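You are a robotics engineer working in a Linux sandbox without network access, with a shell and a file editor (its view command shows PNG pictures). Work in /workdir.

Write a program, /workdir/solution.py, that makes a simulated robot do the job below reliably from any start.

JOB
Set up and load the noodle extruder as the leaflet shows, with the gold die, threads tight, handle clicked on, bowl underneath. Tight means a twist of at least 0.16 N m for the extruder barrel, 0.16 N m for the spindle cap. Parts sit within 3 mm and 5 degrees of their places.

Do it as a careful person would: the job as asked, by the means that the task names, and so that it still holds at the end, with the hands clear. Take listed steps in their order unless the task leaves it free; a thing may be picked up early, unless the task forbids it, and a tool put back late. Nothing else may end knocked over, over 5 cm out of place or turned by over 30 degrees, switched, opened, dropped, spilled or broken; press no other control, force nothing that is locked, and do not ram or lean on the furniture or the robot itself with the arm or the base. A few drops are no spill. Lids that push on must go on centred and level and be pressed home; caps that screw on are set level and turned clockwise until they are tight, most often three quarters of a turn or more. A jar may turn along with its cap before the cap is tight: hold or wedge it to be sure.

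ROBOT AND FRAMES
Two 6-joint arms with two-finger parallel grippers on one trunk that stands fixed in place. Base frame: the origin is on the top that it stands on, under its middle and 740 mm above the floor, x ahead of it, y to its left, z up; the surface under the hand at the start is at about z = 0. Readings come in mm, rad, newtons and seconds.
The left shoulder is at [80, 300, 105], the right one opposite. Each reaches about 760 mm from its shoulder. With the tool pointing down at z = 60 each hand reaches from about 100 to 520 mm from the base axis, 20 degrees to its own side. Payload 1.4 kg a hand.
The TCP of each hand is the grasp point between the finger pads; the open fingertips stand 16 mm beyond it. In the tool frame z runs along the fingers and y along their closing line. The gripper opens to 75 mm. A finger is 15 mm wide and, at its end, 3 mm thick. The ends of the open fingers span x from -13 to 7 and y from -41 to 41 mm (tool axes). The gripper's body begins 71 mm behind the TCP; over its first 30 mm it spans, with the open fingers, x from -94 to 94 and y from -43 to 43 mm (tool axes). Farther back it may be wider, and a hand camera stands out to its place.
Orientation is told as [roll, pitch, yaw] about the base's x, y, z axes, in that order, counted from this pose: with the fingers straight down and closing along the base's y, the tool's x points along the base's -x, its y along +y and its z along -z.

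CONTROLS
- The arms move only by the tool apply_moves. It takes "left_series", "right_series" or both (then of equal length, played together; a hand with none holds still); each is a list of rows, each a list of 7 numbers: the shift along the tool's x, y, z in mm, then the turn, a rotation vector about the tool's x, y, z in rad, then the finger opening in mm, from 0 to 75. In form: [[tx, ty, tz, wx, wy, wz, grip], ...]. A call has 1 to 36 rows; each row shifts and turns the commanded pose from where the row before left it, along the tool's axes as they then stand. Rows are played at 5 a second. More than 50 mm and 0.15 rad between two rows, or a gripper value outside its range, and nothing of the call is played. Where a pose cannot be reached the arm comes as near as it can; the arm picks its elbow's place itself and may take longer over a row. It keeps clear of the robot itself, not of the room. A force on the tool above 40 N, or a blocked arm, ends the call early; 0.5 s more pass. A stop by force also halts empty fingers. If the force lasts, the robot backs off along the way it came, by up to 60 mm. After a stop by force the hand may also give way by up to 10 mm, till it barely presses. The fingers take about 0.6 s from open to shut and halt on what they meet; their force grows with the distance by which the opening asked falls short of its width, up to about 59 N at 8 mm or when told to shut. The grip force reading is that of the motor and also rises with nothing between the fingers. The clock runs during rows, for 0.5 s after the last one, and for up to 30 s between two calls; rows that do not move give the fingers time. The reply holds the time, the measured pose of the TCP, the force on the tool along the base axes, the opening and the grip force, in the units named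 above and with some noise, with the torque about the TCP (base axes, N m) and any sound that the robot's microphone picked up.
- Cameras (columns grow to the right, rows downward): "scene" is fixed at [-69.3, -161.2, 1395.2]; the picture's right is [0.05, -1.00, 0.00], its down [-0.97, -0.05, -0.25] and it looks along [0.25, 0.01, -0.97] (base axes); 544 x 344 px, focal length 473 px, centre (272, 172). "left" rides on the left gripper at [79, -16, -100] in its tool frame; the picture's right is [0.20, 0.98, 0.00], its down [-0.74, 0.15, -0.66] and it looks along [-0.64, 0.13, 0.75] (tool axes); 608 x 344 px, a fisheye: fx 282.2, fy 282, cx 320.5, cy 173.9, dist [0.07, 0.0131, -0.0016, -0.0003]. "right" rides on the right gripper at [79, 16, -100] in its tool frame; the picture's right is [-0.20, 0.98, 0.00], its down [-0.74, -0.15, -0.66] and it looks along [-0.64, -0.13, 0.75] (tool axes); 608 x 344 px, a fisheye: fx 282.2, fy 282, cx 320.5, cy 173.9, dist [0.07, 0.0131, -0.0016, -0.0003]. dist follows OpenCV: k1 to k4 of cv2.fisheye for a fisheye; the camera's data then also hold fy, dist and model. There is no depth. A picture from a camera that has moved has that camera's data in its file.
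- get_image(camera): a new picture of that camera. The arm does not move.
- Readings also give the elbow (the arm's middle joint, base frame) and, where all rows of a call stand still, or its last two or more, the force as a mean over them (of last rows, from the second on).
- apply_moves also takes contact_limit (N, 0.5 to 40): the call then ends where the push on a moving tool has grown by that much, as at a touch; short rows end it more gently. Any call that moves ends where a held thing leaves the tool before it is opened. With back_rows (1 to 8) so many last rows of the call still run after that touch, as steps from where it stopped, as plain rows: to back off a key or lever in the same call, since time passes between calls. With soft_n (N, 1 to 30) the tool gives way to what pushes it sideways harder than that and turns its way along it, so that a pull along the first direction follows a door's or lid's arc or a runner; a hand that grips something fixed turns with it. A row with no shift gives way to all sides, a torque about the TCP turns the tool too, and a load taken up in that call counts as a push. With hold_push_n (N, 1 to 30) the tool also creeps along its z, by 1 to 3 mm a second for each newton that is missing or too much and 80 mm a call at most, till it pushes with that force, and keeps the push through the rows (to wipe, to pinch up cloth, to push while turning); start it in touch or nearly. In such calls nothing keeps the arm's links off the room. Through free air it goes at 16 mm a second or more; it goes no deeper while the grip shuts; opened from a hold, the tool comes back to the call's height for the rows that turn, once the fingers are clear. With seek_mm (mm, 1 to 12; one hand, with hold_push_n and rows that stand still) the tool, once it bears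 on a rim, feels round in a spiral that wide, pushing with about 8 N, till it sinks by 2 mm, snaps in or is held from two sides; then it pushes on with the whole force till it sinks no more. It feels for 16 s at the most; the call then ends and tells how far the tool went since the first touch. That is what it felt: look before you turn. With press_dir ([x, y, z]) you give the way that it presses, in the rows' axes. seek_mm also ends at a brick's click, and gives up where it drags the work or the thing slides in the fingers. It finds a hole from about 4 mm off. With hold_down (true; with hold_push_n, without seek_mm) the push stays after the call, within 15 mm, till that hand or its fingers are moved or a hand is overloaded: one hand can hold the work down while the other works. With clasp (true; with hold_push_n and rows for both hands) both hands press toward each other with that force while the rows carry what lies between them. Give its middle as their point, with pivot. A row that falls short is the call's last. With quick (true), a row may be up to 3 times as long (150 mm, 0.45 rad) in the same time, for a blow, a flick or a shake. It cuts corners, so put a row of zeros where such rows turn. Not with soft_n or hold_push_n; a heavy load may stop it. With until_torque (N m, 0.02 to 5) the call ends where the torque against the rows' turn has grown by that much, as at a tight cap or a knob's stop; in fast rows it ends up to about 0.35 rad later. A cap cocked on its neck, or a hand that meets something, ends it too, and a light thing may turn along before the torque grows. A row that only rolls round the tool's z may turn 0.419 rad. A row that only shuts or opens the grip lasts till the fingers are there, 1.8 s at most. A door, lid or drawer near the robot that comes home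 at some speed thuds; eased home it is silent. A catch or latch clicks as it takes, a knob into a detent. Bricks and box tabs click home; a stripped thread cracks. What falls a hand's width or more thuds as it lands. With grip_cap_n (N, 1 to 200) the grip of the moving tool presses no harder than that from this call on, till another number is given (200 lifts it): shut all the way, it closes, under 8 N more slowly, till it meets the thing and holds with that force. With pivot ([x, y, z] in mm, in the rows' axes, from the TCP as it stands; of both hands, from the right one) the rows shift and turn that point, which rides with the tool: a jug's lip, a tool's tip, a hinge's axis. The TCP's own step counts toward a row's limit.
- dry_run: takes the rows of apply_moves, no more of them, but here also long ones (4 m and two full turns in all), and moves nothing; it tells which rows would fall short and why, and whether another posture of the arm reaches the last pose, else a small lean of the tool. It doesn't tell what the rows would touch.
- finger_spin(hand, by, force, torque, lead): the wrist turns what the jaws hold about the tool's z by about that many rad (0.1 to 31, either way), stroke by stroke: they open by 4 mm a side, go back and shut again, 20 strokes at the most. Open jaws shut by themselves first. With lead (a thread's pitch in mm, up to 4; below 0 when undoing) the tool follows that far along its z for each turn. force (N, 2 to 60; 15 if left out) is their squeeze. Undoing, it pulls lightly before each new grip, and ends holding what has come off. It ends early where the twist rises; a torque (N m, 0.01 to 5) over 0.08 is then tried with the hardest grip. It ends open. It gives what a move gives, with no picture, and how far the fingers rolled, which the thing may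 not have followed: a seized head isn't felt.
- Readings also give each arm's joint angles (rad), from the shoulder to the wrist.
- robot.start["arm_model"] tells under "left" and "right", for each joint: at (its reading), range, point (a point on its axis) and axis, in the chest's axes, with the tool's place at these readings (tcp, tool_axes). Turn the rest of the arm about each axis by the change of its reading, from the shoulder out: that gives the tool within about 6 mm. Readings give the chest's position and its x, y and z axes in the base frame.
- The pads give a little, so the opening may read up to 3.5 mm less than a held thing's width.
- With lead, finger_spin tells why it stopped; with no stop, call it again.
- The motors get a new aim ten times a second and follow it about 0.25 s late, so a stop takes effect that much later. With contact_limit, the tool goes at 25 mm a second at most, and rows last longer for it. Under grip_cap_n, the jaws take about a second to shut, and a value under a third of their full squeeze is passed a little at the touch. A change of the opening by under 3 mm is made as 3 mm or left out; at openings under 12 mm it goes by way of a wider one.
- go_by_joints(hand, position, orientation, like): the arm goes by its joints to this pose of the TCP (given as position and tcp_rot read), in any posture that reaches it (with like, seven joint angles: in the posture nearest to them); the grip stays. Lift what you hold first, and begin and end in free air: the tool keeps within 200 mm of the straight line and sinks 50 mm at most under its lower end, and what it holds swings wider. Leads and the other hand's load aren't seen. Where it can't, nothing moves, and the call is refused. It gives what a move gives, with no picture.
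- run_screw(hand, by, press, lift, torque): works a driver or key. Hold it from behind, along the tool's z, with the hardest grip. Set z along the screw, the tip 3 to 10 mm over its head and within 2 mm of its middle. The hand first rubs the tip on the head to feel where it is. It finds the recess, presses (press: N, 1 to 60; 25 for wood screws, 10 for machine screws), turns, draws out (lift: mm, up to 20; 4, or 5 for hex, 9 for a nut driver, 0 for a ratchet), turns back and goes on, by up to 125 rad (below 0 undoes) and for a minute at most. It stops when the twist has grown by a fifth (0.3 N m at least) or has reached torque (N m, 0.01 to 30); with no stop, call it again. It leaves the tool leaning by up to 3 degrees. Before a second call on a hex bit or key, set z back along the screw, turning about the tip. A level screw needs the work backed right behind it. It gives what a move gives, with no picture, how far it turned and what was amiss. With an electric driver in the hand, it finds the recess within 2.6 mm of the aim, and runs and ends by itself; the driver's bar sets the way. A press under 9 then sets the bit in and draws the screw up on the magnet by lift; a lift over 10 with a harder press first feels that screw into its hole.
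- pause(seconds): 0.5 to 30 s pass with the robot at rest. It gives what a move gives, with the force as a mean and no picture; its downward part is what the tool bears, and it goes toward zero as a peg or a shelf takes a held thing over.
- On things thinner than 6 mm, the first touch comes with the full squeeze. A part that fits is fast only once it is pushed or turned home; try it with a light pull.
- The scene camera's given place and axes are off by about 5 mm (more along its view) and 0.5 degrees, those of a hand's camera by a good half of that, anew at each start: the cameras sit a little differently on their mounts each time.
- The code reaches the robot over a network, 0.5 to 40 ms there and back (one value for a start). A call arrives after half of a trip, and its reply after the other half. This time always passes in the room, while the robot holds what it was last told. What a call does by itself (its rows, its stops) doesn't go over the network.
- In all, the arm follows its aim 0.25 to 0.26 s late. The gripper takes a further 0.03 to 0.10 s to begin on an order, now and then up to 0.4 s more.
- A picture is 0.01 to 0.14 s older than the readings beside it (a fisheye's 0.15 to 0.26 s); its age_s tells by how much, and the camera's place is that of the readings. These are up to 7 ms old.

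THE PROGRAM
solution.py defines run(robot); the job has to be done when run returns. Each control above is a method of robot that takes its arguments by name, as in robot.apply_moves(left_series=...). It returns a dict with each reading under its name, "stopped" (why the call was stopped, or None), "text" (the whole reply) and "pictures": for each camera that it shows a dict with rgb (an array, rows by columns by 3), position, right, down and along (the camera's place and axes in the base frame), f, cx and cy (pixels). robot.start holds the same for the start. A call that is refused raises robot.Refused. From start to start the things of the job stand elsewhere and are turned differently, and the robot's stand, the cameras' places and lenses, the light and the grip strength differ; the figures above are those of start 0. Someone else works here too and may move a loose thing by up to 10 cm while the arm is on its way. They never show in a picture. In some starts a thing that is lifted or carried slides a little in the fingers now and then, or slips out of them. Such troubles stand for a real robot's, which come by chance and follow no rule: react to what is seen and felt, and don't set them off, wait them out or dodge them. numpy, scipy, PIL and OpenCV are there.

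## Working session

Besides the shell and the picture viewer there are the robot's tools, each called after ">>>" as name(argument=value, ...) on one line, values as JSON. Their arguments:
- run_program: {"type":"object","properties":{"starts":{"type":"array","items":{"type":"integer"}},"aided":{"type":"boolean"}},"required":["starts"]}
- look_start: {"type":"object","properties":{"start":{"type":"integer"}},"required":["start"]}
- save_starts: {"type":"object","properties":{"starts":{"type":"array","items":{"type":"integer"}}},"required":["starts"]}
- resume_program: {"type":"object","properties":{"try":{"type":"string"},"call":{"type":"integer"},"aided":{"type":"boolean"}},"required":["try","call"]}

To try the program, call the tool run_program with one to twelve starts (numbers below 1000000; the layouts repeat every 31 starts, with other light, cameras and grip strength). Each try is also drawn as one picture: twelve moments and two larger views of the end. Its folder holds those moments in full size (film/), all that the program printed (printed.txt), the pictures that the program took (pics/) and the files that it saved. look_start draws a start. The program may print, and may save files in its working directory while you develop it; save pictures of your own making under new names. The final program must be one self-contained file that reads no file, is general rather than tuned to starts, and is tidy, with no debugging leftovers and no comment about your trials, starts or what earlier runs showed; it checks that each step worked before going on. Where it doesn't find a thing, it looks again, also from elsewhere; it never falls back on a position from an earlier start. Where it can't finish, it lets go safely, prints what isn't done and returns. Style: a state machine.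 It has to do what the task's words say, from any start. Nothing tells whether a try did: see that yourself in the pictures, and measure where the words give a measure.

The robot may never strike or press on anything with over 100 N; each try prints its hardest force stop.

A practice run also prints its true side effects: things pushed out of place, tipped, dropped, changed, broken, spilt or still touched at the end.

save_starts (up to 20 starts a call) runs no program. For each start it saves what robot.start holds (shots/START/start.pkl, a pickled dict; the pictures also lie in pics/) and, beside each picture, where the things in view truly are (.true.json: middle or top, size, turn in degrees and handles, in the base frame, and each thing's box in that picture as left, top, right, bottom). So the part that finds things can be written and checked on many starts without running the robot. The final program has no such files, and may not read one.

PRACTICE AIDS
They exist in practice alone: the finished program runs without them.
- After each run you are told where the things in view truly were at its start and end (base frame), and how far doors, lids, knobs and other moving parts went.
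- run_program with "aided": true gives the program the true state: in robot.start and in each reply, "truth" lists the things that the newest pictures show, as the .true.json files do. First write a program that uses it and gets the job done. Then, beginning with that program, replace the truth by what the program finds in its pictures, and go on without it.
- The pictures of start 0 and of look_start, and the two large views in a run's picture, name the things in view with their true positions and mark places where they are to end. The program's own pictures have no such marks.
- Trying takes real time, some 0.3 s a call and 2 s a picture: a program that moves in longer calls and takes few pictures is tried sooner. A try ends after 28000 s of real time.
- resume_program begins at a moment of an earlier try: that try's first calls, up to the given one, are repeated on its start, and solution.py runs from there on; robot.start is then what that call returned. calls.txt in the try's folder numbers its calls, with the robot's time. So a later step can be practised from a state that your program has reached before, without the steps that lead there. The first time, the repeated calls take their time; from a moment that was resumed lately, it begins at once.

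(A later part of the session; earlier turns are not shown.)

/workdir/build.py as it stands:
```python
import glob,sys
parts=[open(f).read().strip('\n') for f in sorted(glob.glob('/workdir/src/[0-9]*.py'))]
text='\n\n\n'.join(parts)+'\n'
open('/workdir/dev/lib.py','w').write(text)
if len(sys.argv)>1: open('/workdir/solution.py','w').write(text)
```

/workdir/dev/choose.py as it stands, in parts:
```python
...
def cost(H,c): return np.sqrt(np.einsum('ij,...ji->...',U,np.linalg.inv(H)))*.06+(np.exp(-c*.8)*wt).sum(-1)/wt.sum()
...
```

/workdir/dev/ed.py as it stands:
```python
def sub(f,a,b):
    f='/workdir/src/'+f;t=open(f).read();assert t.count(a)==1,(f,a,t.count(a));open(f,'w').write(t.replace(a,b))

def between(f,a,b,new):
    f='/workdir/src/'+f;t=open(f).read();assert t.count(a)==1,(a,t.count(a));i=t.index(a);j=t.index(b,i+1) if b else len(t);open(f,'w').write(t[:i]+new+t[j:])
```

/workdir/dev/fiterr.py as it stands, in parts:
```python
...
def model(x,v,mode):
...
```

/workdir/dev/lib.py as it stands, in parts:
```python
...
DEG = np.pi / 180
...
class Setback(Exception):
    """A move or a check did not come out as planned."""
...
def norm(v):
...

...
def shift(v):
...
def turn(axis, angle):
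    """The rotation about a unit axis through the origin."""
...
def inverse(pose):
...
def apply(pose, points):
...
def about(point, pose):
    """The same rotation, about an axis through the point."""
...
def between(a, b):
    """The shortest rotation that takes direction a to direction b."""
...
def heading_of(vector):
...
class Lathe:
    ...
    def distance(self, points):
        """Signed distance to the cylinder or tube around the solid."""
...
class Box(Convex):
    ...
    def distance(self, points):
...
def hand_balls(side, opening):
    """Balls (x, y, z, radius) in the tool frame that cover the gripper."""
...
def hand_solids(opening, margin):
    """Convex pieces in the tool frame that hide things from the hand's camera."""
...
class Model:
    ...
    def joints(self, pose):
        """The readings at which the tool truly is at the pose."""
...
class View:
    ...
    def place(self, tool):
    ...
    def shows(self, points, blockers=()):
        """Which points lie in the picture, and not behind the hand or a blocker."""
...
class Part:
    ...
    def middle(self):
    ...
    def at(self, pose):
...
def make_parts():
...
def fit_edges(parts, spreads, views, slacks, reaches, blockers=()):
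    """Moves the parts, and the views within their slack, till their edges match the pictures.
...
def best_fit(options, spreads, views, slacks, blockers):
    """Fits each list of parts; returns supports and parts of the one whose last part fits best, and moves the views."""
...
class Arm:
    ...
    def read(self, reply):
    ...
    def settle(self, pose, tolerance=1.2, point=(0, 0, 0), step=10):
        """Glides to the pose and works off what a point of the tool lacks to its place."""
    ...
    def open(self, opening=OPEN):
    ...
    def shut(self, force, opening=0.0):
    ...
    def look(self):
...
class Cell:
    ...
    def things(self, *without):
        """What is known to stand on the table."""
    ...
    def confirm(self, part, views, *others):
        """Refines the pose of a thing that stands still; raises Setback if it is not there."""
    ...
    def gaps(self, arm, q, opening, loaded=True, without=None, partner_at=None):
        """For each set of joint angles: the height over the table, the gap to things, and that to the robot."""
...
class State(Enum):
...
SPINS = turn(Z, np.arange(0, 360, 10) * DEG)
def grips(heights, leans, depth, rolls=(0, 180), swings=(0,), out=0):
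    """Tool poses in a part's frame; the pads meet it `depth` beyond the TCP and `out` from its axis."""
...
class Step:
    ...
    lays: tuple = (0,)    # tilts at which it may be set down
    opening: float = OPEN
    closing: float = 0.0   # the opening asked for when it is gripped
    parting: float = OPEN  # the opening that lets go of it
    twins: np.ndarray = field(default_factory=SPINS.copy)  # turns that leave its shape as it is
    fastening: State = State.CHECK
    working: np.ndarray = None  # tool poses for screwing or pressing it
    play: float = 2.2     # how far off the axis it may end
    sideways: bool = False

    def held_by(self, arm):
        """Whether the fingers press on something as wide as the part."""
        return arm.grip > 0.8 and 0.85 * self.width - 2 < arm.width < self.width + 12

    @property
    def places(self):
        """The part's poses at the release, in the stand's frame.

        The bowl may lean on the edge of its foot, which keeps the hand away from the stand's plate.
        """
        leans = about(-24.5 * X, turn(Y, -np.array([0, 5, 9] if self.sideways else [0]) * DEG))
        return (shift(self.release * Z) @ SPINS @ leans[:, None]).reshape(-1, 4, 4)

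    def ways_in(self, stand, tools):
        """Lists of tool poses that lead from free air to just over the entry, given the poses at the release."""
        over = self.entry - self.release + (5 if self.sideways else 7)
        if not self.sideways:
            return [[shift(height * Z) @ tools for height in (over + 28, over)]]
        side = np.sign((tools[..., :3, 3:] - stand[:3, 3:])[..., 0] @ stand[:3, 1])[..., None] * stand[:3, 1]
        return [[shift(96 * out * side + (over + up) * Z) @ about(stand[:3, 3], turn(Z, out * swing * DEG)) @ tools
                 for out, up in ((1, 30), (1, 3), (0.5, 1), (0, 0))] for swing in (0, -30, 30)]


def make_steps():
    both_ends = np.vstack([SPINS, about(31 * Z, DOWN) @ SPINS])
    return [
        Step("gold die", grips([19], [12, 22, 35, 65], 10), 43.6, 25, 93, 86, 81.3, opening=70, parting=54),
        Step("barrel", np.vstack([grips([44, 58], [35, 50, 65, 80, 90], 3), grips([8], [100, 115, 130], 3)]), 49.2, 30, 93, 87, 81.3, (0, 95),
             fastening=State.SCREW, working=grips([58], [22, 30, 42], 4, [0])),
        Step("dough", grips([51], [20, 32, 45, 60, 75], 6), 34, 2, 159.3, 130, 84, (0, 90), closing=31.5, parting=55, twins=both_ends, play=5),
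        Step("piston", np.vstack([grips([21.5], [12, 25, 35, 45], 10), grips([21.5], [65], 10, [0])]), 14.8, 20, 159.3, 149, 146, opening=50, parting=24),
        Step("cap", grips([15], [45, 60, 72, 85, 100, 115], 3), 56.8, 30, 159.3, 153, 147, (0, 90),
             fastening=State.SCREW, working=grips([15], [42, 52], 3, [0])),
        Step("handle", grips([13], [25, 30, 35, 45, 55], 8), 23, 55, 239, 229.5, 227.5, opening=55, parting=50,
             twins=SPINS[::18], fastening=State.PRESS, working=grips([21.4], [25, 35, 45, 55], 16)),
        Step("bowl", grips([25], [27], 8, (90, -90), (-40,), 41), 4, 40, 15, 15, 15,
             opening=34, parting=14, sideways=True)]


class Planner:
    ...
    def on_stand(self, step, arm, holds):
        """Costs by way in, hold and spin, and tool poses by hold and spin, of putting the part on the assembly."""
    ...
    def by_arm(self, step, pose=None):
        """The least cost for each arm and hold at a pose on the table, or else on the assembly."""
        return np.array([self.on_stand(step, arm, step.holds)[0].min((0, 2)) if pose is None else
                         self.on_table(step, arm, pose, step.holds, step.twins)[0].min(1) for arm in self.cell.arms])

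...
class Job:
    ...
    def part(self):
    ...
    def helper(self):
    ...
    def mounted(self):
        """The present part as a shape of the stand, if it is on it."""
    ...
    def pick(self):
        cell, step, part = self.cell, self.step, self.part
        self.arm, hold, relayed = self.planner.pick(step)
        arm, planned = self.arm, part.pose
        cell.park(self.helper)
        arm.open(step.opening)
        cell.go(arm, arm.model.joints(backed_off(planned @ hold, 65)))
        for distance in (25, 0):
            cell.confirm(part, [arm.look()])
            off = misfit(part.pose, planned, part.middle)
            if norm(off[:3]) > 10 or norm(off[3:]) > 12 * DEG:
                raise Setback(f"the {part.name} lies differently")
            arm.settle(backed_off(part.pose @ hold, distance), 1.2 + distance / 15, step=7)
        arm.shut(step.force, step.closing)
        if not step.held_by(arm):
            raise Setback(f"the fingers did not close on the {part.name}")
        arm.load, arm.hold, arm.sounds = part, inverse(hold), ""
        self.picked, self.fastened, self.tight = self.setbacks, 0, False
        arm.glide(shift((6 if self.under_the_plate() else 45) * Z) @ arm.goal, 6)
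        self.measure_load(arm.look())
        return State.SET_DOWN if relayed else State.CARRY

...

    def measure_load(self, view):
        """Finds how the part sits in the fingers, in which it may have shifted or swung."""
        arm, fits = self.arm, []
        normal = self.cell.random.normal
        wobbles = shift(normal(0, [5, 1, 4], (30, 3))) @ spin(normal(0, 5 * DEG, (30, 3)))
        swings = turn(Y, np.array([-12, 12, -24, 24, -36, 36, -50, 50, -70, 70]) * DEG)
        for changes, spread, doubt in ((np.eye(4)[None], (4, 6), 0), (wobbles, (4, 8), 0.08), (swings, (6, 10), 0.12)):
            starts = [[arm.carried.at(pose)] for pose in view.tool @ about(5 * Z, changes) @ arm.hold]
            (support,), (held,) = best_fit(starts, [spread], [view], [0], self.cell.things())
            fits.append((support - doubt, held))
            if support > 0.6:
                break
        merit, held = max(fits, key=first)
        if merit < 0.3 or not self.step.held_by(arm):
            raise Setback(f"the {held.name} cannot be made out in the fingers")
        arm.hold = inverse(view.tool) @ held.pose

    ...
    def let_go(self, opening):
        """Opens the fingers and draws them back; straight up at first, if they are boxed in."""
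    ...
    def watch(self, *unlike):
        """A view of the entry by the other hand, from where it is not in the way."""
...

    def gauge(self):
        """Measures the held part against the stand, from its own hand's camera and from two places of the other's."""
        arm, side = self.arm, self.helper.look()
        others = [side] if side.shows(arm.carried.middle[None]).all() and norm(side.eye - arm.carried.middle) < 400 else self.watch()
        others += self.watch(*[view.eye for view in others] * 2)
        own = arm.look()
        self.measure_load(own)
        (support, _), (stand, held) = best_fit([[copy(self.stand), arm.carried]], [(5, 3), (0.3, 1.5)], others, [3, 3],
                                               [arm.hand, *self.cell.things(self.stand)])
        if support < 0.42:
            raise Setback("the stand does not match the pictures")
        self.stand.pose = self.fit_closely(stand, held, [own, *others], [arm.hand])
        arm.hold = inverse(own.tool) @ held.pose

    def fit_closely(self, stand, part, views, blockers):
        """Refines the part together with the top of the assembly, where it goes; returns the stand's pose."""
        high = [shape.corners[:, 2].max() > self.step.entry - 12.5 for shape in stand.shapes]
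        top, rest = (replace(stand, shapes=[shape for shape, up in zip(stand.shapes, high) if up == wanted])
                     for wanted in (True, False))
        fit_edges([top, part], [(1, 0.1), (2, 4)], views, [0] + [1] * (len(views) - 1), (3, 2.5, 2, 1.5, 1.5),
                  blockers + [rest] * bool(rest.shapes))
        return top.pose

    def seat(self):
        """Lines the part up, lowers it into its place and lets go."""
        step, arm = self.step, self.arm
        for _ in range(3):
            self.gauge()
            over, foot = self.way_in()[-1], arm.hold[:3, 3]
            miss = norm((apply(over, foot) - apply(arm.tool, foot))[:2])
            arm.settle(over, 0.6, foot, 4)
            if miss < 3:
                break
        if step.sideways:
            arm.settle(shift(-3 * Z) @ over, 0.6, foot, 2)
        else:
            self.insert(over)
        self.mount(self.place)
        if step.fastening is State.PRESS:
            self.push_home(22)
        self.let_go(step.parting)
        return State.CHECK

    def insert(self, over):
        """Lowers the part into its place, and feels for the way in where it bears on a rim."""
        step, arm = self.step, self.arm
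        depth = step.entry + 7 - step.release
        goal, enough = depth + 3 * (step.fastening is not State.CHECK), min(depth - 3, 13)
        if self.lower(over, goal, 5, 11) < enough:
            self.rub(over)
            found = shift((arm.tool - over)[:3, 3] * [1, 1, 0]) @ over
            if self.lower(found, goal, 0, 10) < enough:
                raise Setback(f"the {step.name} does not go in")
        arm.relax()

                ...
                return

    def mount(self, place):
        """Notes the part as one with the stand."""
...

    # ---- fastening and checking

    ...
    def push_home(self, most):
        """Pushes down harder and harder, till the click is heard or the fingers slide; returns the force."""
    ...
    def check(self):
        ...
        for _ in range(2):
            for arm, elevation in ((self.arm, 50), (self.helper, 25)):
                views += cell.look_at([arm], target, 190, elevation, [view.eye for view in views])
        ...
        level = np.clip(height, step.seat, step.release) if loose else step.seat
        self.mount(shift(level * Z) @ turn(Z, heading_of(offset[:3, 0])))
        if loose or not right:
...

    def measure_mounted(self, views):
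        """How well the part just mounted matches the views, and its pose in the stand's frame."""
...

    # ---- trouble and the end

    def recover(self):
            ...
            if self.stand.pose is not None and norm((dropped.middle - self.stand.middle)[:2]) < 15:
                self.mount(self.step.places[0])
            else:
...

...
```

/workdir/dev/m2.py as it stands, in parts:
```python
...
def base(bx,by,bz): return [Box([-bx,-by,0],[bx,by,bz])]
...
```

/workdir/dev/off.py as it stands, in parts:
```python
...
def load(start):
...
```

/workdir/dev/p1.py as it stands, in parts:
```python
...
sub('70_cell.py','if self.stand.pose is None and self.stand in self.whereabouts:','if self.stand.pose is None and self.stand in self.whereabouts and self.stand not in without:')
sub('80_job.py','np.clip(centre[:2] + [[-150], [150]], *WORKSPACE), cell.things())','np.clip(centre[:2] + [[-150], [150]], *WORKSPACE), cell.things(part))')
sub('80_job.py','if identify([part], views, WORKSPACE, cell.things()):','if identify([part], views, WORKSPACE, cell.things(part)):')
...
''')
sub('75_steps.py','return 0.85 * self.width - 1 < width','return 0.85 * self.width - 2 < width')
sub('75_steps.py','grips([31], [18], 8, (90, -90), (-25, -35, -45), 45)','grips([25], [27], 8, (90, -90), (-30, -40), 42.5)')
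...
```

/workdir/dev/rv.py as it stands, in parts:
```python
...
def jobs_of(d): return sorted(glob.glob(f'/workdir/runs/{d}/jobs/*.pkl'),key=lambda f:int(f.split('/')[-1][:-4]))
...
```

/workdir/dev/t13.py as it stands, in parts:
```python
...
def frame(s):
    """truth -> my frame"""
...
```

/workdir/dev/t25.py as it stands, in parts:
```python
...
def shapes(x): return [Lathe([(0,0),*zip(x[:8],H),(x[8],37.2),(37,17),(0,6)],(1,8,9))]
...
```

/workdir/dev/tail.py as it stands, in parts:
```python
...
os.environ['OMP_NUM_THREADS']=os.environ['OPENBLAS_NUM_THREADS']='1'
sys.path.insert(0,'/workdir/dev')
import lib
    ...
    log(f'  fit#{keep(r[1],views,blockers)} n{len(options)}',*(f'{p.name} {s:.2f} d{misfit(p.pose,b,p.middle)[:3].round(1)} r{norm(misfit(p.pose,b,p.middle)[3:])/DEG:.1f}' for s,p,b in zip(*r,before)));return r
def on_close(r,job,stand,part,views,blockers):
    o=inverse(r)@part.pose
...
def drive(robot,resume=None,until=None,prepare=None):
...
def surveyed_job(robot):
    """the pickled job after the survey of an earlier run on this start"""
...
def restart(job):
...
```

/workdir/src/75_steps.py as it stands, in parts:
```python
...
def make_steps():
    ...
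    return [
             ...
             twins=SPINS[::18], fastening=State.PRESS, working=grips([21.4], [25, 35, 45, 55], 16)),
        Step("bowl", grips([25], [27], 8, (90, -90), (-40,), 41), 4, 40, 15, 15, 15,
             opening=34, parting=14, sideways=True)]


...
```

```bash
cd /workdir/dev; cat > /tmp/e5.py <<'E'
import sys;sys.path.insert(0,'/workdir/dev')
from ed import *
J='80_job.py'
sub(J,'def measure_load(self, view):','def measure_load(self, view, *others):')
sub(J,'''best_fit(starts, [spread], [view], [0], self.cell.things())''','''best_fit(starts, [spread], [view, *map(copy, others)], [0] + [2] * len(others),
                                           self.cell.things())''')
sub(J,'arm.load, arm.hold, arm.sounds = part, inverse(hold), ""','arm.load, arm.hold, arm.sounds = part, inverse(step.tipping @ hold), ""')
between(J,'    def gauge(self','    def fit_closely','''    def side_views(self):
        """Two views of the entry by the other hand; the first from where it is, if that will do."""
        view, target = self.helper.look(), apply(self.stand.pose, (self.step.entry + 20) * Z)
        views = [view] if view.shows(target[None]).all() and norm(view.eye - target) < 400 else self.watch()
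        return views + self.watch(*[each.eye for each in views] * 2)

    def gauge(self):
        """Measures the held part against the stand, from its own hand's camera and from two places of the other's."""
        arm, others = self.arm, self.side_views()
        own = arm.look()
        self.measure_load(own)
        supports, (stand, held) = best_fit([[copy(self.stand), arm.carried]], [(5, 3), (0.3, 1.5)], others,
                                           [3] * len(others), [arm.hand, *self.cell.things(self.stand)])
        if supports[0] < 0.42:
            raise Setback("the stand does not match the pictures")
        if supports[1] < 0.28:
            self.measure_load(own, *others)
            raise Setback(f"the {held.name} sits otherwise in the fingers")
        self.stand.pose = self.fit_closely(stand, held, [own, *others], [arm.hand])
        arm.hold = inverse(own.tool) @ held.pose

    def spread(self, mm, degrees):
        """How far the part may be from where it is expected. Once let go, the bowl stands flat on the base."""
        return (np.array([mm, mm, 0.2]), 0.2) if self.step.sideways and self.arm.load is None else (mm, degrees)

''')
sub(J,'''fit_edges([top, part], [(1, 0.1), (2, 4)], views, [0] + [1] * (len(views) - 1), (3, 2.5, 2, 1.5, 1.5),
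                  blockers''','''fit_edges([top, part], [(1, 0.1), self.spread(2, 4)], views, [0] + [1] * (len(views) - 1),
                  (3, 2.5, 2, 1.5, 1.5), blockers''')
between(J,'        if step.sideways:\n            arm.settle(shift(-3','    def insert','''        if not step.sideways:
            self.insert(over)
        self.mount(step.release, heading_of(self.place[:3, 0]))
        if step.sideways:
            self.centre()
        if step.fastening is State.PRESS:
            self.push_home(22)
        self.let_go(step.parting)
        return State.CHECK

    def centre(self):
        """Lets the bowl stand between the open fingers, measures it there, and moves it on till it is in the middle."""
        step, arm = self.step, self.arm
        for _ in range(4):
            arm.open(step.parting)
            views = self.side_views() + [arm.look()]
            self.cell.confirm(self.stand, views)
            support, offset = self.measure_mounted(views, arm.hand)
            if support < 0.35 or norm(offset[:2, 3]) < 1.2:
                return
            target = shift(-self.stand.pose[:3, :2] @ offset[:2, 3]) @ arm.tool
            arm.shut(step.force)
            arm.settle(target, 0.5, step=2)

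''')
between(J,'    def mount(self','    # ---- fastening','''    def mount(self, height, heading=0.0):
        """Notes the part as one with the stand."""
        self.stand.shapes.append(self.part.at(shift(height * Z) @ turn(Z, heading)))
        self.part.pose = self.arm.load = None

''')
sub(J,'self.mount(shift(level * Z) @ turn(Z, heading_of(offset[:3, 0])))','self.mount(level, heading_of(offset[:3, 0]))')
sub(J,'self.mount(self.step.places[0])','self.mount(self.step.release)')
sub(J,'((self.arm, 50), (self.helper, 25))','((self.arm, 20 if step.sideways else 50), (self.helper, 25))')
between(J,'    def measure_mounted','    # ---- trouble','''    def measure_mounted(self, views, *blockers):
        """How well the part just mounted matches the views, and its pose in the stand's frame."""
        step, stand, expected = self.step, self.stand, self.mounted.pose
        beneath = replace(stand, shapes=stand.shapes[:-1])
        spun = shift(-expected[:3, 3]) @ expected
        if step.sideways:
            likely, amiss = [expected], shift(np.vstack([SPINS[::6, :3, 0] * 9, SPINS[::3, :3, 0] * 20])) @ expected
        else:
            likely = [expected, *shift(np.outer([step.seat, step.seat + 6], Z)) @ spun]
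            amiss = shift(step.entry * Z) @ SPINS[::6] @ turn(Y, 14 * DEG) @ inverse(SPINS[::6]) @ spun
        for starts in (likely, [*likely, *amiss]):
            options = [[copy(beneath), self.part.at(stand.pose @ start)] for start in starts]
            (_, support), (fitted, part) = best_fit(options, [(3, 2), self.spread(4, 6)], views,
                                                    [0] + [2] * (len(views) - 1), [*self.cell.things(stand), *blockers])
            if support > 0.5:
                break
        stand.pose = self.fit_closely(fitted, part, views, list(blockers))
        return support, inverse(stand.pose) @ part.pose

''')
S='75_steps.py'
sub(S,'''    sideways: bool = False
''','''    sideways: bool = False
    tipping: np.ndarray = field(default_factory=np.eye(4).copy)  # what shutting the fingers does to the hold
''')
sub(S,'''        The bowl may lean on the edge of its foot, which keeps the hand away from the stand's plate.
        """
        leans = about(-24.5 * X, turn(Y, -np.array([0, 5, 9] if self.sideways else [0]) * DEG))
        return (shift(self.release * Z) @ SPINS @ leans[:, None]).reshape(-1, 4, 4)
''','''        The bowl stays tipped, which keeps the hand away from the stand's plate.
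        """
        return shift(self.release * Z) @ SPINS @ inverse(self.tipping)
''')
sub(S,'over = self.entry - self.release + (5 if self.sideways else 7)','over = self.entry - self.release + (0 if self.sideways else 7)')
sub(S,'((1, 30), (1, 3), (0.5, 1), (0, 0))','((1, 30), (1, 4), (0.5, 2), (0, 0))')
sub(S,'opening=34, parting=14, sideways=True)','opening=34, parting=14,\n             play=2.6, sideways=True, tipping=about([-44, 0, 33], turn(Y, 9 * DEG)))')
sub(S,'''15, 15, 15,
             opening''','''15, 15, 15, opening''')
sub(S,'self.on_stand(step, arm, step.holds)[0]','self.on_stand(step, arm, step.tipping @ step.holds)[0]')
t=open('tail.py').read()
t=t.replace("def on_close(r,job,stand,part,views,blockers)","def on_close(r,job,stand,part,views,blockers)")
open('tail.py','w').write(t)
E
python3 /tmp/e5.py; cd ..; python3 build.py; cd dev; python3 - <<'E'
from lib import *
np.set_printoptions(precision=2,suppress=True)
s=make_steps()[-1];p=make_parts()['bowl']
T=s.tipping@s.holds[0];print(norm(T[:2,3]),T[2,3],T[2,:3]);C=p.at(s.places[0]).corners;print(C[:,2].min(),C[:,2].max(),s.places[0][:3,3])
E
sed -n '/def carry/,/def way_in/p' ../src/80_job.py | grep -n index
```

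```text
44.48042262730885 30.457602355318173 [-0.61  0.31 -0.73]
18.159531345068523 66.87368234582067 [ 4.62  0.   22.29]
5:        self.way, _, index = np.unravel_index(cost.argmin(), cost.shape)
8:            index = norm(rotvec(inverse(arm.tool) @ tools[0])).argmin()
11:        self.place = step.places[index]
```

```bash
cd /workdir/dev; cat > t40.py <<'E'
from rv import *
for r in sys.argv[1:]:
    for f in jobs_of(r):
        job,state,n,truth=pickle.load(open(f,'rb'))
        if job.steps and job.steps[0].name=='bowl' and state in(State.CARRY,State.SET_DOWN):
            cell,arm=job.cell,job.arm;step=make_steps()[-1];out=[]
            for deg in (9,11,13):
                step.tipping=about([-44,0,33],turn(Y,deg*DEG));cost,tools=job.planner.on_stand(step,arm,inverse(arm.hold)[None]);w,_,i=np.unravel_index(cost.argmin(),cost.shape)
                q=arm.model.joints(tools[0,i]);out.append((round(cost.min(),1),cell.gaps(arm,q[None],14,False,cell.parts['bowl'])[0,1].round(1) if np.isfinite(q).all() else None))
            print(r,n,out)
E
python3 t40.py 040_start{62,64,66,67,68,69} | sed 's/np.float64//g'
```

```text
040_start62 906 [((3.1), (-0.5)), ((2.1), (0.4)), ((1.6), (1.3))]
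040_start64 732 [((1.7), (0.9)), ((1.4), (1.9)), ((1.2), (2.8))]
040_start66 846 [((3.1), (-0.4)), ((2.1), (0.7)), ((1.6), (1.8))]
040_start67 765 [((1.6), (1.3)), ((1.3), (2.5)), ((1.1), (3.6))]
040_start68 686 [((1.9), (0.7)), ((1.5), (1.8)), ((1.3), (2.8))]
040_start69 855 [((inf), (-13.1)), ((1.7), (0.9)), ((1.4), (1.8))]
040_start69 911 [((inf), (-10.9)), ((1.8), (0.8)), ((1.3), (2.1))]
040_start69 941 [((2.8), (-0.3)), ((1.3), (2.1)), ((1.2), (2.8))]
040_start69 978 [((12.2), (-1.7)), ((1.6), (1.2)), ((1.3), (1.9))]
040_start69 1011 [((inf), (-12.1)), ((1.8), (0.6)), ((1.4), (1.7))]
```

```bash
cd /workdir/dev; cat > t46.py <<'E'
from rv import *
job=pickle.load(open('/workdir/runs/040_start69/jobs/855.pkl','rb'))[0];S=job.stand.at(np.eye(4))
rng=np.random.default_rng(0)
def pts(o):
    out=[]
    for s in hand_solids(o,0):
        c=s.corners;i=rng.integers(len(c),size=(2,900));t=rng.uniform(size=(900,1));out+=[c,c[i[0]]*t+c[i[1]]*(1-t)]
    return np.vstack(out)
P=pts(14);Bl=hand_balls(-1,14)
for swing in (-30,-40,-50,-55,-60):
  for h in (25,28):
    row=[]
    for spin_ in (60,70,80,90,100):
        best=[]
        for roll in (90,):
            T=shift(15*Z)@turn(Z,spin_*DEG)@grips([h],[27],8,(roll,),(swing,),41+(h-25)*.5)[0]
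            Ts=[T,shift(15*Z)@turn(Z,(180-spin_)*DEG)@grips([h],[27],8,(roll,),(swing,),41+(h-25)*.5)[0]]
        T=Ts[0];d=S.distance(apply(T,Bl[:,:3]))-Bl[:,3];row.append(f'{spin_}: {d.min():.1f}/{S.distance(apply(T,P)).min():.1f} b{d.argmin()}')
    print(swing,h,' | '.join(row),'low',(apply(T,Bl[:,:3])[:,2]-Bl[:,3]).min().round())
E
python3 t46.py
```

```text
-30 25 60: -6.9/-2.4 b12 | 70: -6.8/-2.2 b12 | 80: -3.8/-2.2 b12 | 90: -0.2/0.5 b12 | 100: 2.0/4.2 b10 low 28.0
-30 28 60: -9.3/-2.4 b10 | 70: -7.2/-2.4 b10 | 80: -2.4/-2.4 b10 | 90: 1.1/2.0 b10 | 100: 3.4/5.4 b10 low 31.0
-40 25 60: -10.4/-2.6 b12 | 70: -10.4/-2.6 b12 | 80: -8.1/-2.6 b12 | 90: -2.9/-1.9 b12 | 100: 1.1/3.5 b12 low 28.0
-40 28 60: -7.4/-2.6 b12 | 70: -7.4/-2.0 b12 | 80: -5.4/-2.0 b12 | 90: -0.7/-0.2 b12 | 100: 2.9/4.6 b10 low 31.0
-50 25 60: -12.2/-2.6 b12 | 70: -12.2/-2.6 b12 | 80: -11.5/-2.6 b12 | 90: -5.2/-2.5 b12 | 100: -0.2/1.2 b12 low 28.0
-50 28 60: -12.1/-2.6 b12 | 70: -12.1/-2.6 b12 | 80: -10.0/-2.5 b12 | 90: -3.7/-2.4 b12 | 100: 1.3/3.1 b12 low 31.0
-55 25 60: -10.3/-2.6 b16 | 70: -10.3/-2.6 b16 | 80: -10.3/-2.6 b16 | 90: -6.4/-2.6 b12 | 100: -0.9/-0.3 b12 low 22.0
-55 28 60: -12.6/-2.6 b12 | 70: -12.6/-2.6 b12 | 80: -11.8/-2.6 b12 | 90: -5.1/-2.6 b12 | 100: 0.5/1.2 b12 low 25.0
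-60 25 60: -14.2/-2.6 b16 | 70: -14.2/-2.6 b16 | 80: -14.2/-2.6 b16 | 90: -6.9/-2.6 b16 | 100: -1.1/-0.4 b12 low 11.0
-60 28 60: -11.2/-2.6 b16 | 70: -11.2/-2.6 b16 | 80: -11.2/-2.6 b16 | 90: -6.4/-2.6 b12 | 100: -0.5/-0.4 b12 low 14.0
```

```bash
cd /workdir/dev; sed -i 's/for swing in (-30,-40,-50,-55,-60)/for swing in (-10,-20,-30,-40)/; s/for h in (25,28)/for h in (25,27,29)/; s/(60,70,80,90,100)/(85,90,95,100,105,110,115,120)/; s/ b{d.argmin()}//' t46.py; python3 t46.py
```

```text
-10 25 85: 0.8/2.0 | 90: 1.4/3.2 | 95: 1.6/3.4 | 100: 0.3/0.3 | 105: -3.1/-2.3 | 110: -5.5/-2.6 | 115: -5.5/-2.6 | 120: -5.5/-2.6 low 28.0
-10 27 85: 1.7/2.9 | 90: 2.4/4.1 | 95: 2.6/4.1 | 100: 0.4/1.2 | 105: -2.1/-1.0 | 110: -3.7/-1.5 | 115: -3.7/-2.4 | 120: -3.7/-2.4 low 30.0
-10 29 85: 2.1/3.7 | 90: 2.5/4.9 | 95: 2.7/5.0 | 100: 1.0/2.2 | 105: -1.9/-1.0 | 110: -5.0/-2.3 | 115: -5.7/-2.3 | 120: -5.7/-2.3 low 32.0
-20 25 85: -0.4/0.4 | 90: 0.7/2.1 | 95: 1.5/3.5 | 100: 1.6/3.0 | 105: -0.7/0.4 | 110: -3.3/-2.2 | 115: -4.9/-2.2 | 120: -4.9/-2.2 low 28.0
-20 27 85: 0.6/1.4 | 90: 1.7/3.0 | 95: 2.5/4.4 | 100: 2.5/4.0 | 105: 0.1/1.4 | 110: -2.5/-1.5 | 115: -5.5/-2.4 | 120: -6.9/-2.4 low 30.0
-20 29 85: 1.6/2.3 | 90: 2.6/3.9 | 95: 3.1/5.3 | 100: 3.3/4.7 | 105: 1.1/2.2 | 110: -1.6/-0.6 | 115: -4.6/-2.2 | 120: -7.9/-2.3 low 32.0
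-30 25 85: -1.9/-1.8 | 90: -0.2/0.5 | 95: 1.1/2.5 | 100: 2.0/4.2 | 105: 1.9/3.1 | 110: -0.3/0.9 | 115: -2.8/-1.8 | 120: -5.6/-2.6 low 28.0
-30 27 85: -1.0/-0.8 | 90: 0.6/1.5 | 95: 1.9/3.4 | 100: 2.9/5.0 | 105: 2.8/3.8 | 110: 0.6/1.5 | 115: -1.9/-1.1 | 120: -4.7/-2.5 low 30.0
-30 29 85: 0.0/0.3 | 90: 1.6/2.4 | 95: 2.9/4.3 | 100: 3.8/5.8 | 105: 3.4/4.1 | 110: 1.6/2.0 | 115: -1.0/-0.3 | 120: -3.9/-2.2 low 32.0
-40 25 85: -5.3/-2.6 | 90: -2.9/-1.9 | 95: -0.7/1.0 | 100: 1.1/3.5 | 105: 2.6/5.1 | 110: 2.5/3.3 | 115: 0.5/1.2 | 120: -1.8/-1.1 low 28.0
-40 27 85: -3.9/-1.7 | 90: -1.5/-0.7 | 95: 0.6/1.9 | 100: 2.3/4.1 | 105: 3.6/5.3 | 110: 3.4/3.5 | 115: 1.4/1.6 | 120: -1.0/-0.6 low 30.0
-40 29 85: -2.1/-2.6 | 90: 0.1/0.3 | 95: 1.9/2.8 | 100: 3.3/4.9 | 105: 4.1/5.6 | 110: 2.7/3.8 | 115: 1.3/1.7 | 120: 0.0/-0.5 low 32.0
```

```bash
cd /workdir/dev; python3 - <<'E'
from ed import *
S='75_steps.py'
sub(S,'grips([25], [27], 8, (90, -90), (-40,), 41)','grips([27], [28.5], 8, (90, -90), (-37,), 42)')
sub(S,'parting=14,','parting=13,')
sub(S,'turn(Y, 9 * DEG)','turn(Y, 10 * DEG)')
sub(S,'((1, 30), (1, 4), (0.5, 2), (0, 0))','((1, 30), (1, 2), (0.5, 0), (0, 0))')
t=open('tail.py').read()
t=t.replace("def on_close(r,job,stand,part,views,blockers):","def on_close(r,job,stand,part,views,blockers):")
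open('tail.py','w').write(t)
E
cd ..; python3 build.py; cat > solution.py <<'E'
import sys;sys.path.insert(0,'/workdir/dev')
from tail import *
import tail
def prep(job,state):
    restart(job);job.steps=job.steps[6:]
def run(robot): drive(robot,surveyed_job(robot),lambda job,state:job.setbacks>2,prep)
E
cd dev; python3 t37.py bowl; python3 t19.py 0 $(seq 100 119) 0 | sed 's/gold.*| bowl/bowl/' | tr '\n' ';'
```

```text
bowl lean 45 xup -0.53 42.8 26.1 15.8 12.7 12.0 at [  0. -17.  11.] low 8.1 shut -1.4 [ 4. -4. 14.]
bowl lean 45 xup -0.53 42.8 26.1 15.8 12.7 12.0 at [ 0. 17. 11.] low 8.1 shut -1.5 [ 1.  4. 11.]
100 [324.  10.] 2s bowl r1 1.6;101 [295. 105.] 2s bowl r1 1.3;102 [263.   1.] 9s bowl r1 2.4;103 [302. 210.] 9s bowl r1 1.8;104 [212.  72.] 2s bowl r0 2.1;105 [257.  29.] 2s bowl r0 2.0;106 [299. -92.] 2s bowl r1 1.9;107 [279.  44.] 3s bowl r1 2.0;108 [267.   3.] 11s bowl r1 1.6;109 [305. 184.] 2s bowl r1 1.7;110 [295. 205.] 2s bowl r1 2.7;111 [274.  20.] 4s bowl r1 2.1;112 [319. 212.] 7s bowl r1 2.5;113 [281. 171.] 3s bowl r1 1.5;114 [269. 103.] 3s bowl r1 1.4;115 [ 298. -115.] 3s bowl r1 2.3;116 [282. 208.] 2s bowl r1 1.4;117 [320. 195.] 3s bowl r1 1.6;118 [280.  71.] 3s bowl r1 1.6;119 [330. 222.] 3s bowl r1 1.8;0 [305. -34.] 2s bowl r1 1.4;
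```

>>> run_program(starts=[62,63,65,69], aided=true)

```text
start 62: the program ran to its end; ended at 702 s after 349 calls; force stops 0; side effects: none; picture: runs/044_start62/film.png
truly, at the start (base frame, mm): noodle extruder stand middle [300.0, -34.0, 47.0], turned -91.0 degrees; round hole die middle [439.0, 204.0, 11.0], turned -8.0 degrees; buckwheat dough roll middle [247.0, -182.0, 39.0], turned -46.0 degrees; extruder piston middle [346.0, -182.0, 20.0], turned -38.0 degrees; blue noodle bowl middle [382.0, -480.0, 23.0], turned 95.0 degrees; extruder barrel middle [355.0, 121.0, 36.0], turned 123.0 degrees; spindle cap middle [241.0, 127.0, 24.0], turned 49.0 degrees; spindle handle middle [300.0, -351.0, 19.0], turned -90.0 degrees; extruder parts board middle [309.0, 247.0, 4.0], turned -95.0 degrees; slotted die middle [311.0, 376.0, 19.0], turned -95.0 degrees; dough board middle [300.0, -345.0, 4.0], turned -90.0 degrees; noodle extruder leaflet middle [593.0, -61.0, 133.0], turned -82.0 degrees; purple towel middle [641.0, -490.0, 23.0], its own corners [[645.0, -409.0, 3.0], [530.0, -507.0, 9.0], [741.0, -549.0, 3.0], [609.0, -416.0, 48.0]], 27% lying open
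truly, at the end (base frame, mm): noodle extruder stand middle [300.0, -34.0, 47.0], turned -91.0 degrees; round hole die middle [439.0, 204.0, 11.0], turned -8.0 degrees; buckwheat dough roll middle [247.0, -182.0, 39.0], turned -46.0 degrees; extruder piston middle [346.0, -182.0, 20.0], turned -38.0 degrees; blue noodle bowl middle [311.0, -34.0, 35.0], turned 152.0 degrees; extruder barrel middle [355.0, 121.0, 36.0], turned 123.0 degrees; spindle cap middle [241.0, 127.0, 24.0], turned 49.0 degrees; spindle handle middle [300.0, -351.0, 19.0], turned -90.0 degrees; noodle extruder leaflet middle [593.0, -61.0, 133.0], turned -82.0 degrees; dough board middle [300.0, -345.0, 4.0], turned -90.0 degrees; extruder parts board middle [309.0, 247.0, 4.0], turned -95.0 degrees; slotted die middle [311.0, 376.0, 19.0], turned -95.0 degrees

start 63: the program ran to its end; ended at 692 s after 319 calls; force stops 0; side effects: none; picture: runs/044_start63/film.png
truly, at the start (base frame, mm): noodle extruder stand middle [276.0, 152.0, 47.0], turned -90.0 degrees; round hole die middle [373.0, 482.0, 15.0], turned -125.0 degrees; buckwheat dough roll middle [266.0, -79.0, 39.0], turned 114.0 degrees; extruder piston middle [97.0, -136.0, 12.0], turned 167.0 degrees; blue noodle bowl middle [269.0, -240.0, 26.0], turned -91.0 degrees; extruder barrel middle [295.0, 400.0, 36.0], turned 79.0 degrees; spindle cap middle [237.0, 292.0, 37.0], turned -74.0 degrees; spindle handle middle [276.0, -144.0, 19.0], turned -91.0 degrees; noodle extruder leaflet middle [514.0, 172.0, 133.0], turned -84.0 degrees; purple towel middle [591.0, -290.0, 23.0], its own corners [[595.0, -209.0, 3.0], [480.0, -307.0, 9.0], [691.0, -349.0, 3.0], [559.0, -216.0, 48.0]], 27%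 lying open; extruder parts board middle [289.0, 452.0, 4.0], turned -90.0 degrees; dough board middle [276.0, -138.0, 4.0], turned -91.0 degrees; slotted die middle [280.0, 580.0, 19.0], turned -90.0 degrees; noodle press thickness dial middle [798.0, 490.0, 150.0], turned to 0.0 degrees (shut 0.0, open 100.0)
truly, at the end (base frame, mm): noodle extruder stand middle [277.0, 153.0, 47.0], turned -91.0 degrees; round hole die middle [373.0, 482.0, 15.0], turned -125.0 degrees; buckwheat dough roll middle [266.0, -79.0, 39.0], turned 114.0 degrees; extruder piston middle [97.0, -136.0, 12.0], turned 167.0 degrees; blue noodle bowl middle [263.0, 141.0, 35.0], turned 0.0 degrees; extruder barrel middle [295.0, 400.0, 36.0], turned 79.0 degrees; spindle cap middle [237.0, 292.0, 37.0], turned -74.0 degrees; spindle handle middle [276.0, -144.0, 19.0], turned -91.0 degrees; noodle extruder leaflet middle [514.0, 172.0, 133.0], turned -84.0 degrees; dough board middle [276.0, -138.0, 4.0], turned -91.0 degrees; extruder parts board middle [289.0, 452.0, 4.0], turned -90.0 degrees; purple towel middle [591.0, -290.0, 23.0], its own corners [[595.0, -209.0, 3.0], [480.0, -307.0, 9.0], [691.0, -349.0, 3.0], [559.0, -216.0, 48.0]], 27% lying open
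truly, parts that move: noodle press thickness dial turns from 0 (shut) to 100 (open) degrees: 0 at the start, 0 to 0 on the way, 0 at the end

start 65: the program ran to its end; ended at 484 s after 267 calls; force stops 0; side effects: none; picture: runs/044_start65/film.png
truly, at the start (base frame, mm): noodle extruder stand middle [290.0, 5.0, 47.0], turned -90.0 degrees; round hole die middle [201.0, 305.0, 17.0], turned -158.0 degrees; buckwheat dough roll middle [303.0, -219.0, 39.0], turned -102.0 degrees; extruder piston middle [230.0, -134.0, 18.0], turned -130.0 degrees; blue noodle bowl middle [389.0, -363.0, 26.0], turned -83.0 degrees; extruder barrel middle [232.0, 159.0, 32.0], turned -158.0 degrees; spindle cap middle [365.0, 250.0, 29.0], turned -70.0 degrees; spindle handle middle [321.0, -293.0, 19.0], turned -83.0 degrees; dough board middle [320.0, -287.0, 4.0], turned -83.0 degrees; extruder parts board middle [278.0, 300.0, 4.0], turned -71.0 degrees; slotted die middle [227.0, 418.0, 19.0], turned -71.0 degrees; purple towel middle [641.0, -440.0, 23.0], its own corners [[645.0, -359.0, 3.0], [530.0, -457.0, 9.0], [741.0, -499.0, 3.0], [609.0, -366.0, 48.0]], 27% lying open; noodle extruder leaflet middle [584.0, -34.0, 133.0], turned -88.0 degrees
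truly, at the end (base frame, mm): noodle extruder stand middle [290.0, 5.0, 47.0], turned -90.0 degrees; round hole die middle [201.0, 305.0, 17.0], turned -158.0 degrees; buckwheat dough roll middle [303.0, -219.0, 39.0], turned -102.0 degrees; extruder piston middle [230.0, -134.0, 18.0], turned -130.0 degrees; blue noodle bowl middle [296.0, 4.0, 35.0], turned -56.0 degrees; extruder barrel middle [232.0, 159.0, 32.0], turned -158.0 degrees; spindle cap middle [365.0, 250.0, 29.0], turned -70.0 degrees; spindle handle middle [321.0, -293.0, 19.0], turned -83.0 degrees; slotted die middle [227.0, 418.0, 19.0], turned -71.0 degrees; extruder parts board middle [278.0, 300.0, 4.0], turned -71.0 degrees; dough board middle [320.0, -287.0, 4.0], turned -83.0 degrees; purple towel middle [641.0, -440.0, 23.0], its own corners [[645.0, -359.0, 3.0], [530.0, -457.0, 9.0], [741.0, -499.0, 3.0], [609.0, -366.0, 48.0]], 27% lying open

start 69: the program ran to its end; ended at 521 s after 245 calls; force stops 0; side effects: none; picture: runs/044_start69/film.png
truly, at the start (base frame, mm): noodle extruder stand middle [319.0, 9.0, 47.0], turned -75.0 degrees; round hole die middle [360.0, 202.0, 19.0], turned 135.0 degrees; buckwheat dough roll middle [311.0, -132.0, 39.0], turned 89.0 degrees; extruder piston middle [338.0, -215.0, 20.0], turned -93.0 degrees; blue noodle bowl middle [295.0, -397.0, 26.0], turned -90.0 degrees; extruder barrel middle [180.0, 331.0, 28.0], turned -89.0 degrees; spindle cap middle [447.0, 361.0, 21.0], turned -15.0 degrees; spindle handle middle [300.0, -301.0, 19.0], turned -90.0 degrees; extruder parts board middle [303.0, 330.0, 4.0], turned -73.0 degrees; dough board middle [300.0, -295.0, 4.0], turned -90.0 degrees; slotted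 die middle [255.0, 449.0, 19.0], turned -73.0 degrees; purple towel middle [641.0, -440.0, 23.0], its own corners [[645.0, -359.0, 3.0], [530.0, -457.0, 9.0], [741.0, -499.0, 3.0], [609.0, -366.0, 48.0]], 27% lying open; noodle extruder leaflet middle [559.0, 35.0, 133.0], turned -97.0 degrees
truly, at the end (base frame, mm): noodle extruder stand middle [319.0, 9.0, 47.0], turned -75.0 degrees; round hole die middle [360.0, 202.0, 19.0], turned 135.0 degrees; buckwheat dough roll middle [311.0, -132.0, 39.0], turned 89.0 degrees; extruder piston middle [338.0, -215.0, 20.0], turned -93.0 degrees; blue noodle bowl middle [323.0, 9.0, 35.0], turned 40.0 degrees; extruder barrel middle [180.0, 331.0, 28.0], turned -89.0 degrees; spindle cap middle [447.0, 361.0, 21.0], turned -15.0 degrees; spindle handle middle [300.0, -301.0, 19.0], turned -90.0 degrees; extruder parts board middle [303.0, 330.0, 4.0], turned -73.0 degrees; slotted die middle [255.0, 449.0, 19.0], turned -73.0 degrees; dough board middle [300.0, -295.0, 4.0], turned -90.0 degrees; purple towel middle [641.0, -440.0, 23.0], its own corners [[645.0, -359.0, 3.0], [530.0, -457.0, 9.0], [741.0, -499.0, 3.0], [609.0, -366.0, 48.0]], 27% lying open; noodle extruder leaflet middle [559.0, 35.0, 133.0], turned -97.0 degrees
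```

```bash
cd /workdir; ls; ls runs | tail -20; wc -l src/*.py
```

```text
build.py
dev
pics
runs
shots
solution.py
src
start0
view
038_start53
039_start53
040_start62
040_start63
040_start64
040_start65
040_start66
040_start67
040_start68
040_start69
041_start63
042_start66
043_start62
043_start66
043_start67
043_start69
044_start62
044_start63
044_start65
044_start69
    32 src/00_head.py
    80 src/10_geometry.py
   110 src/20_shapes.py
   105 src/30_kinematics.py
   263 src/40_calibration.py
    87 src/50_parts.py
   251 src/55_vision.py
   162 src/60_arm.py
   186 src/70_cell.py
   180 src/75_steps.py
   498 src/80_job.py
  1954 total
```

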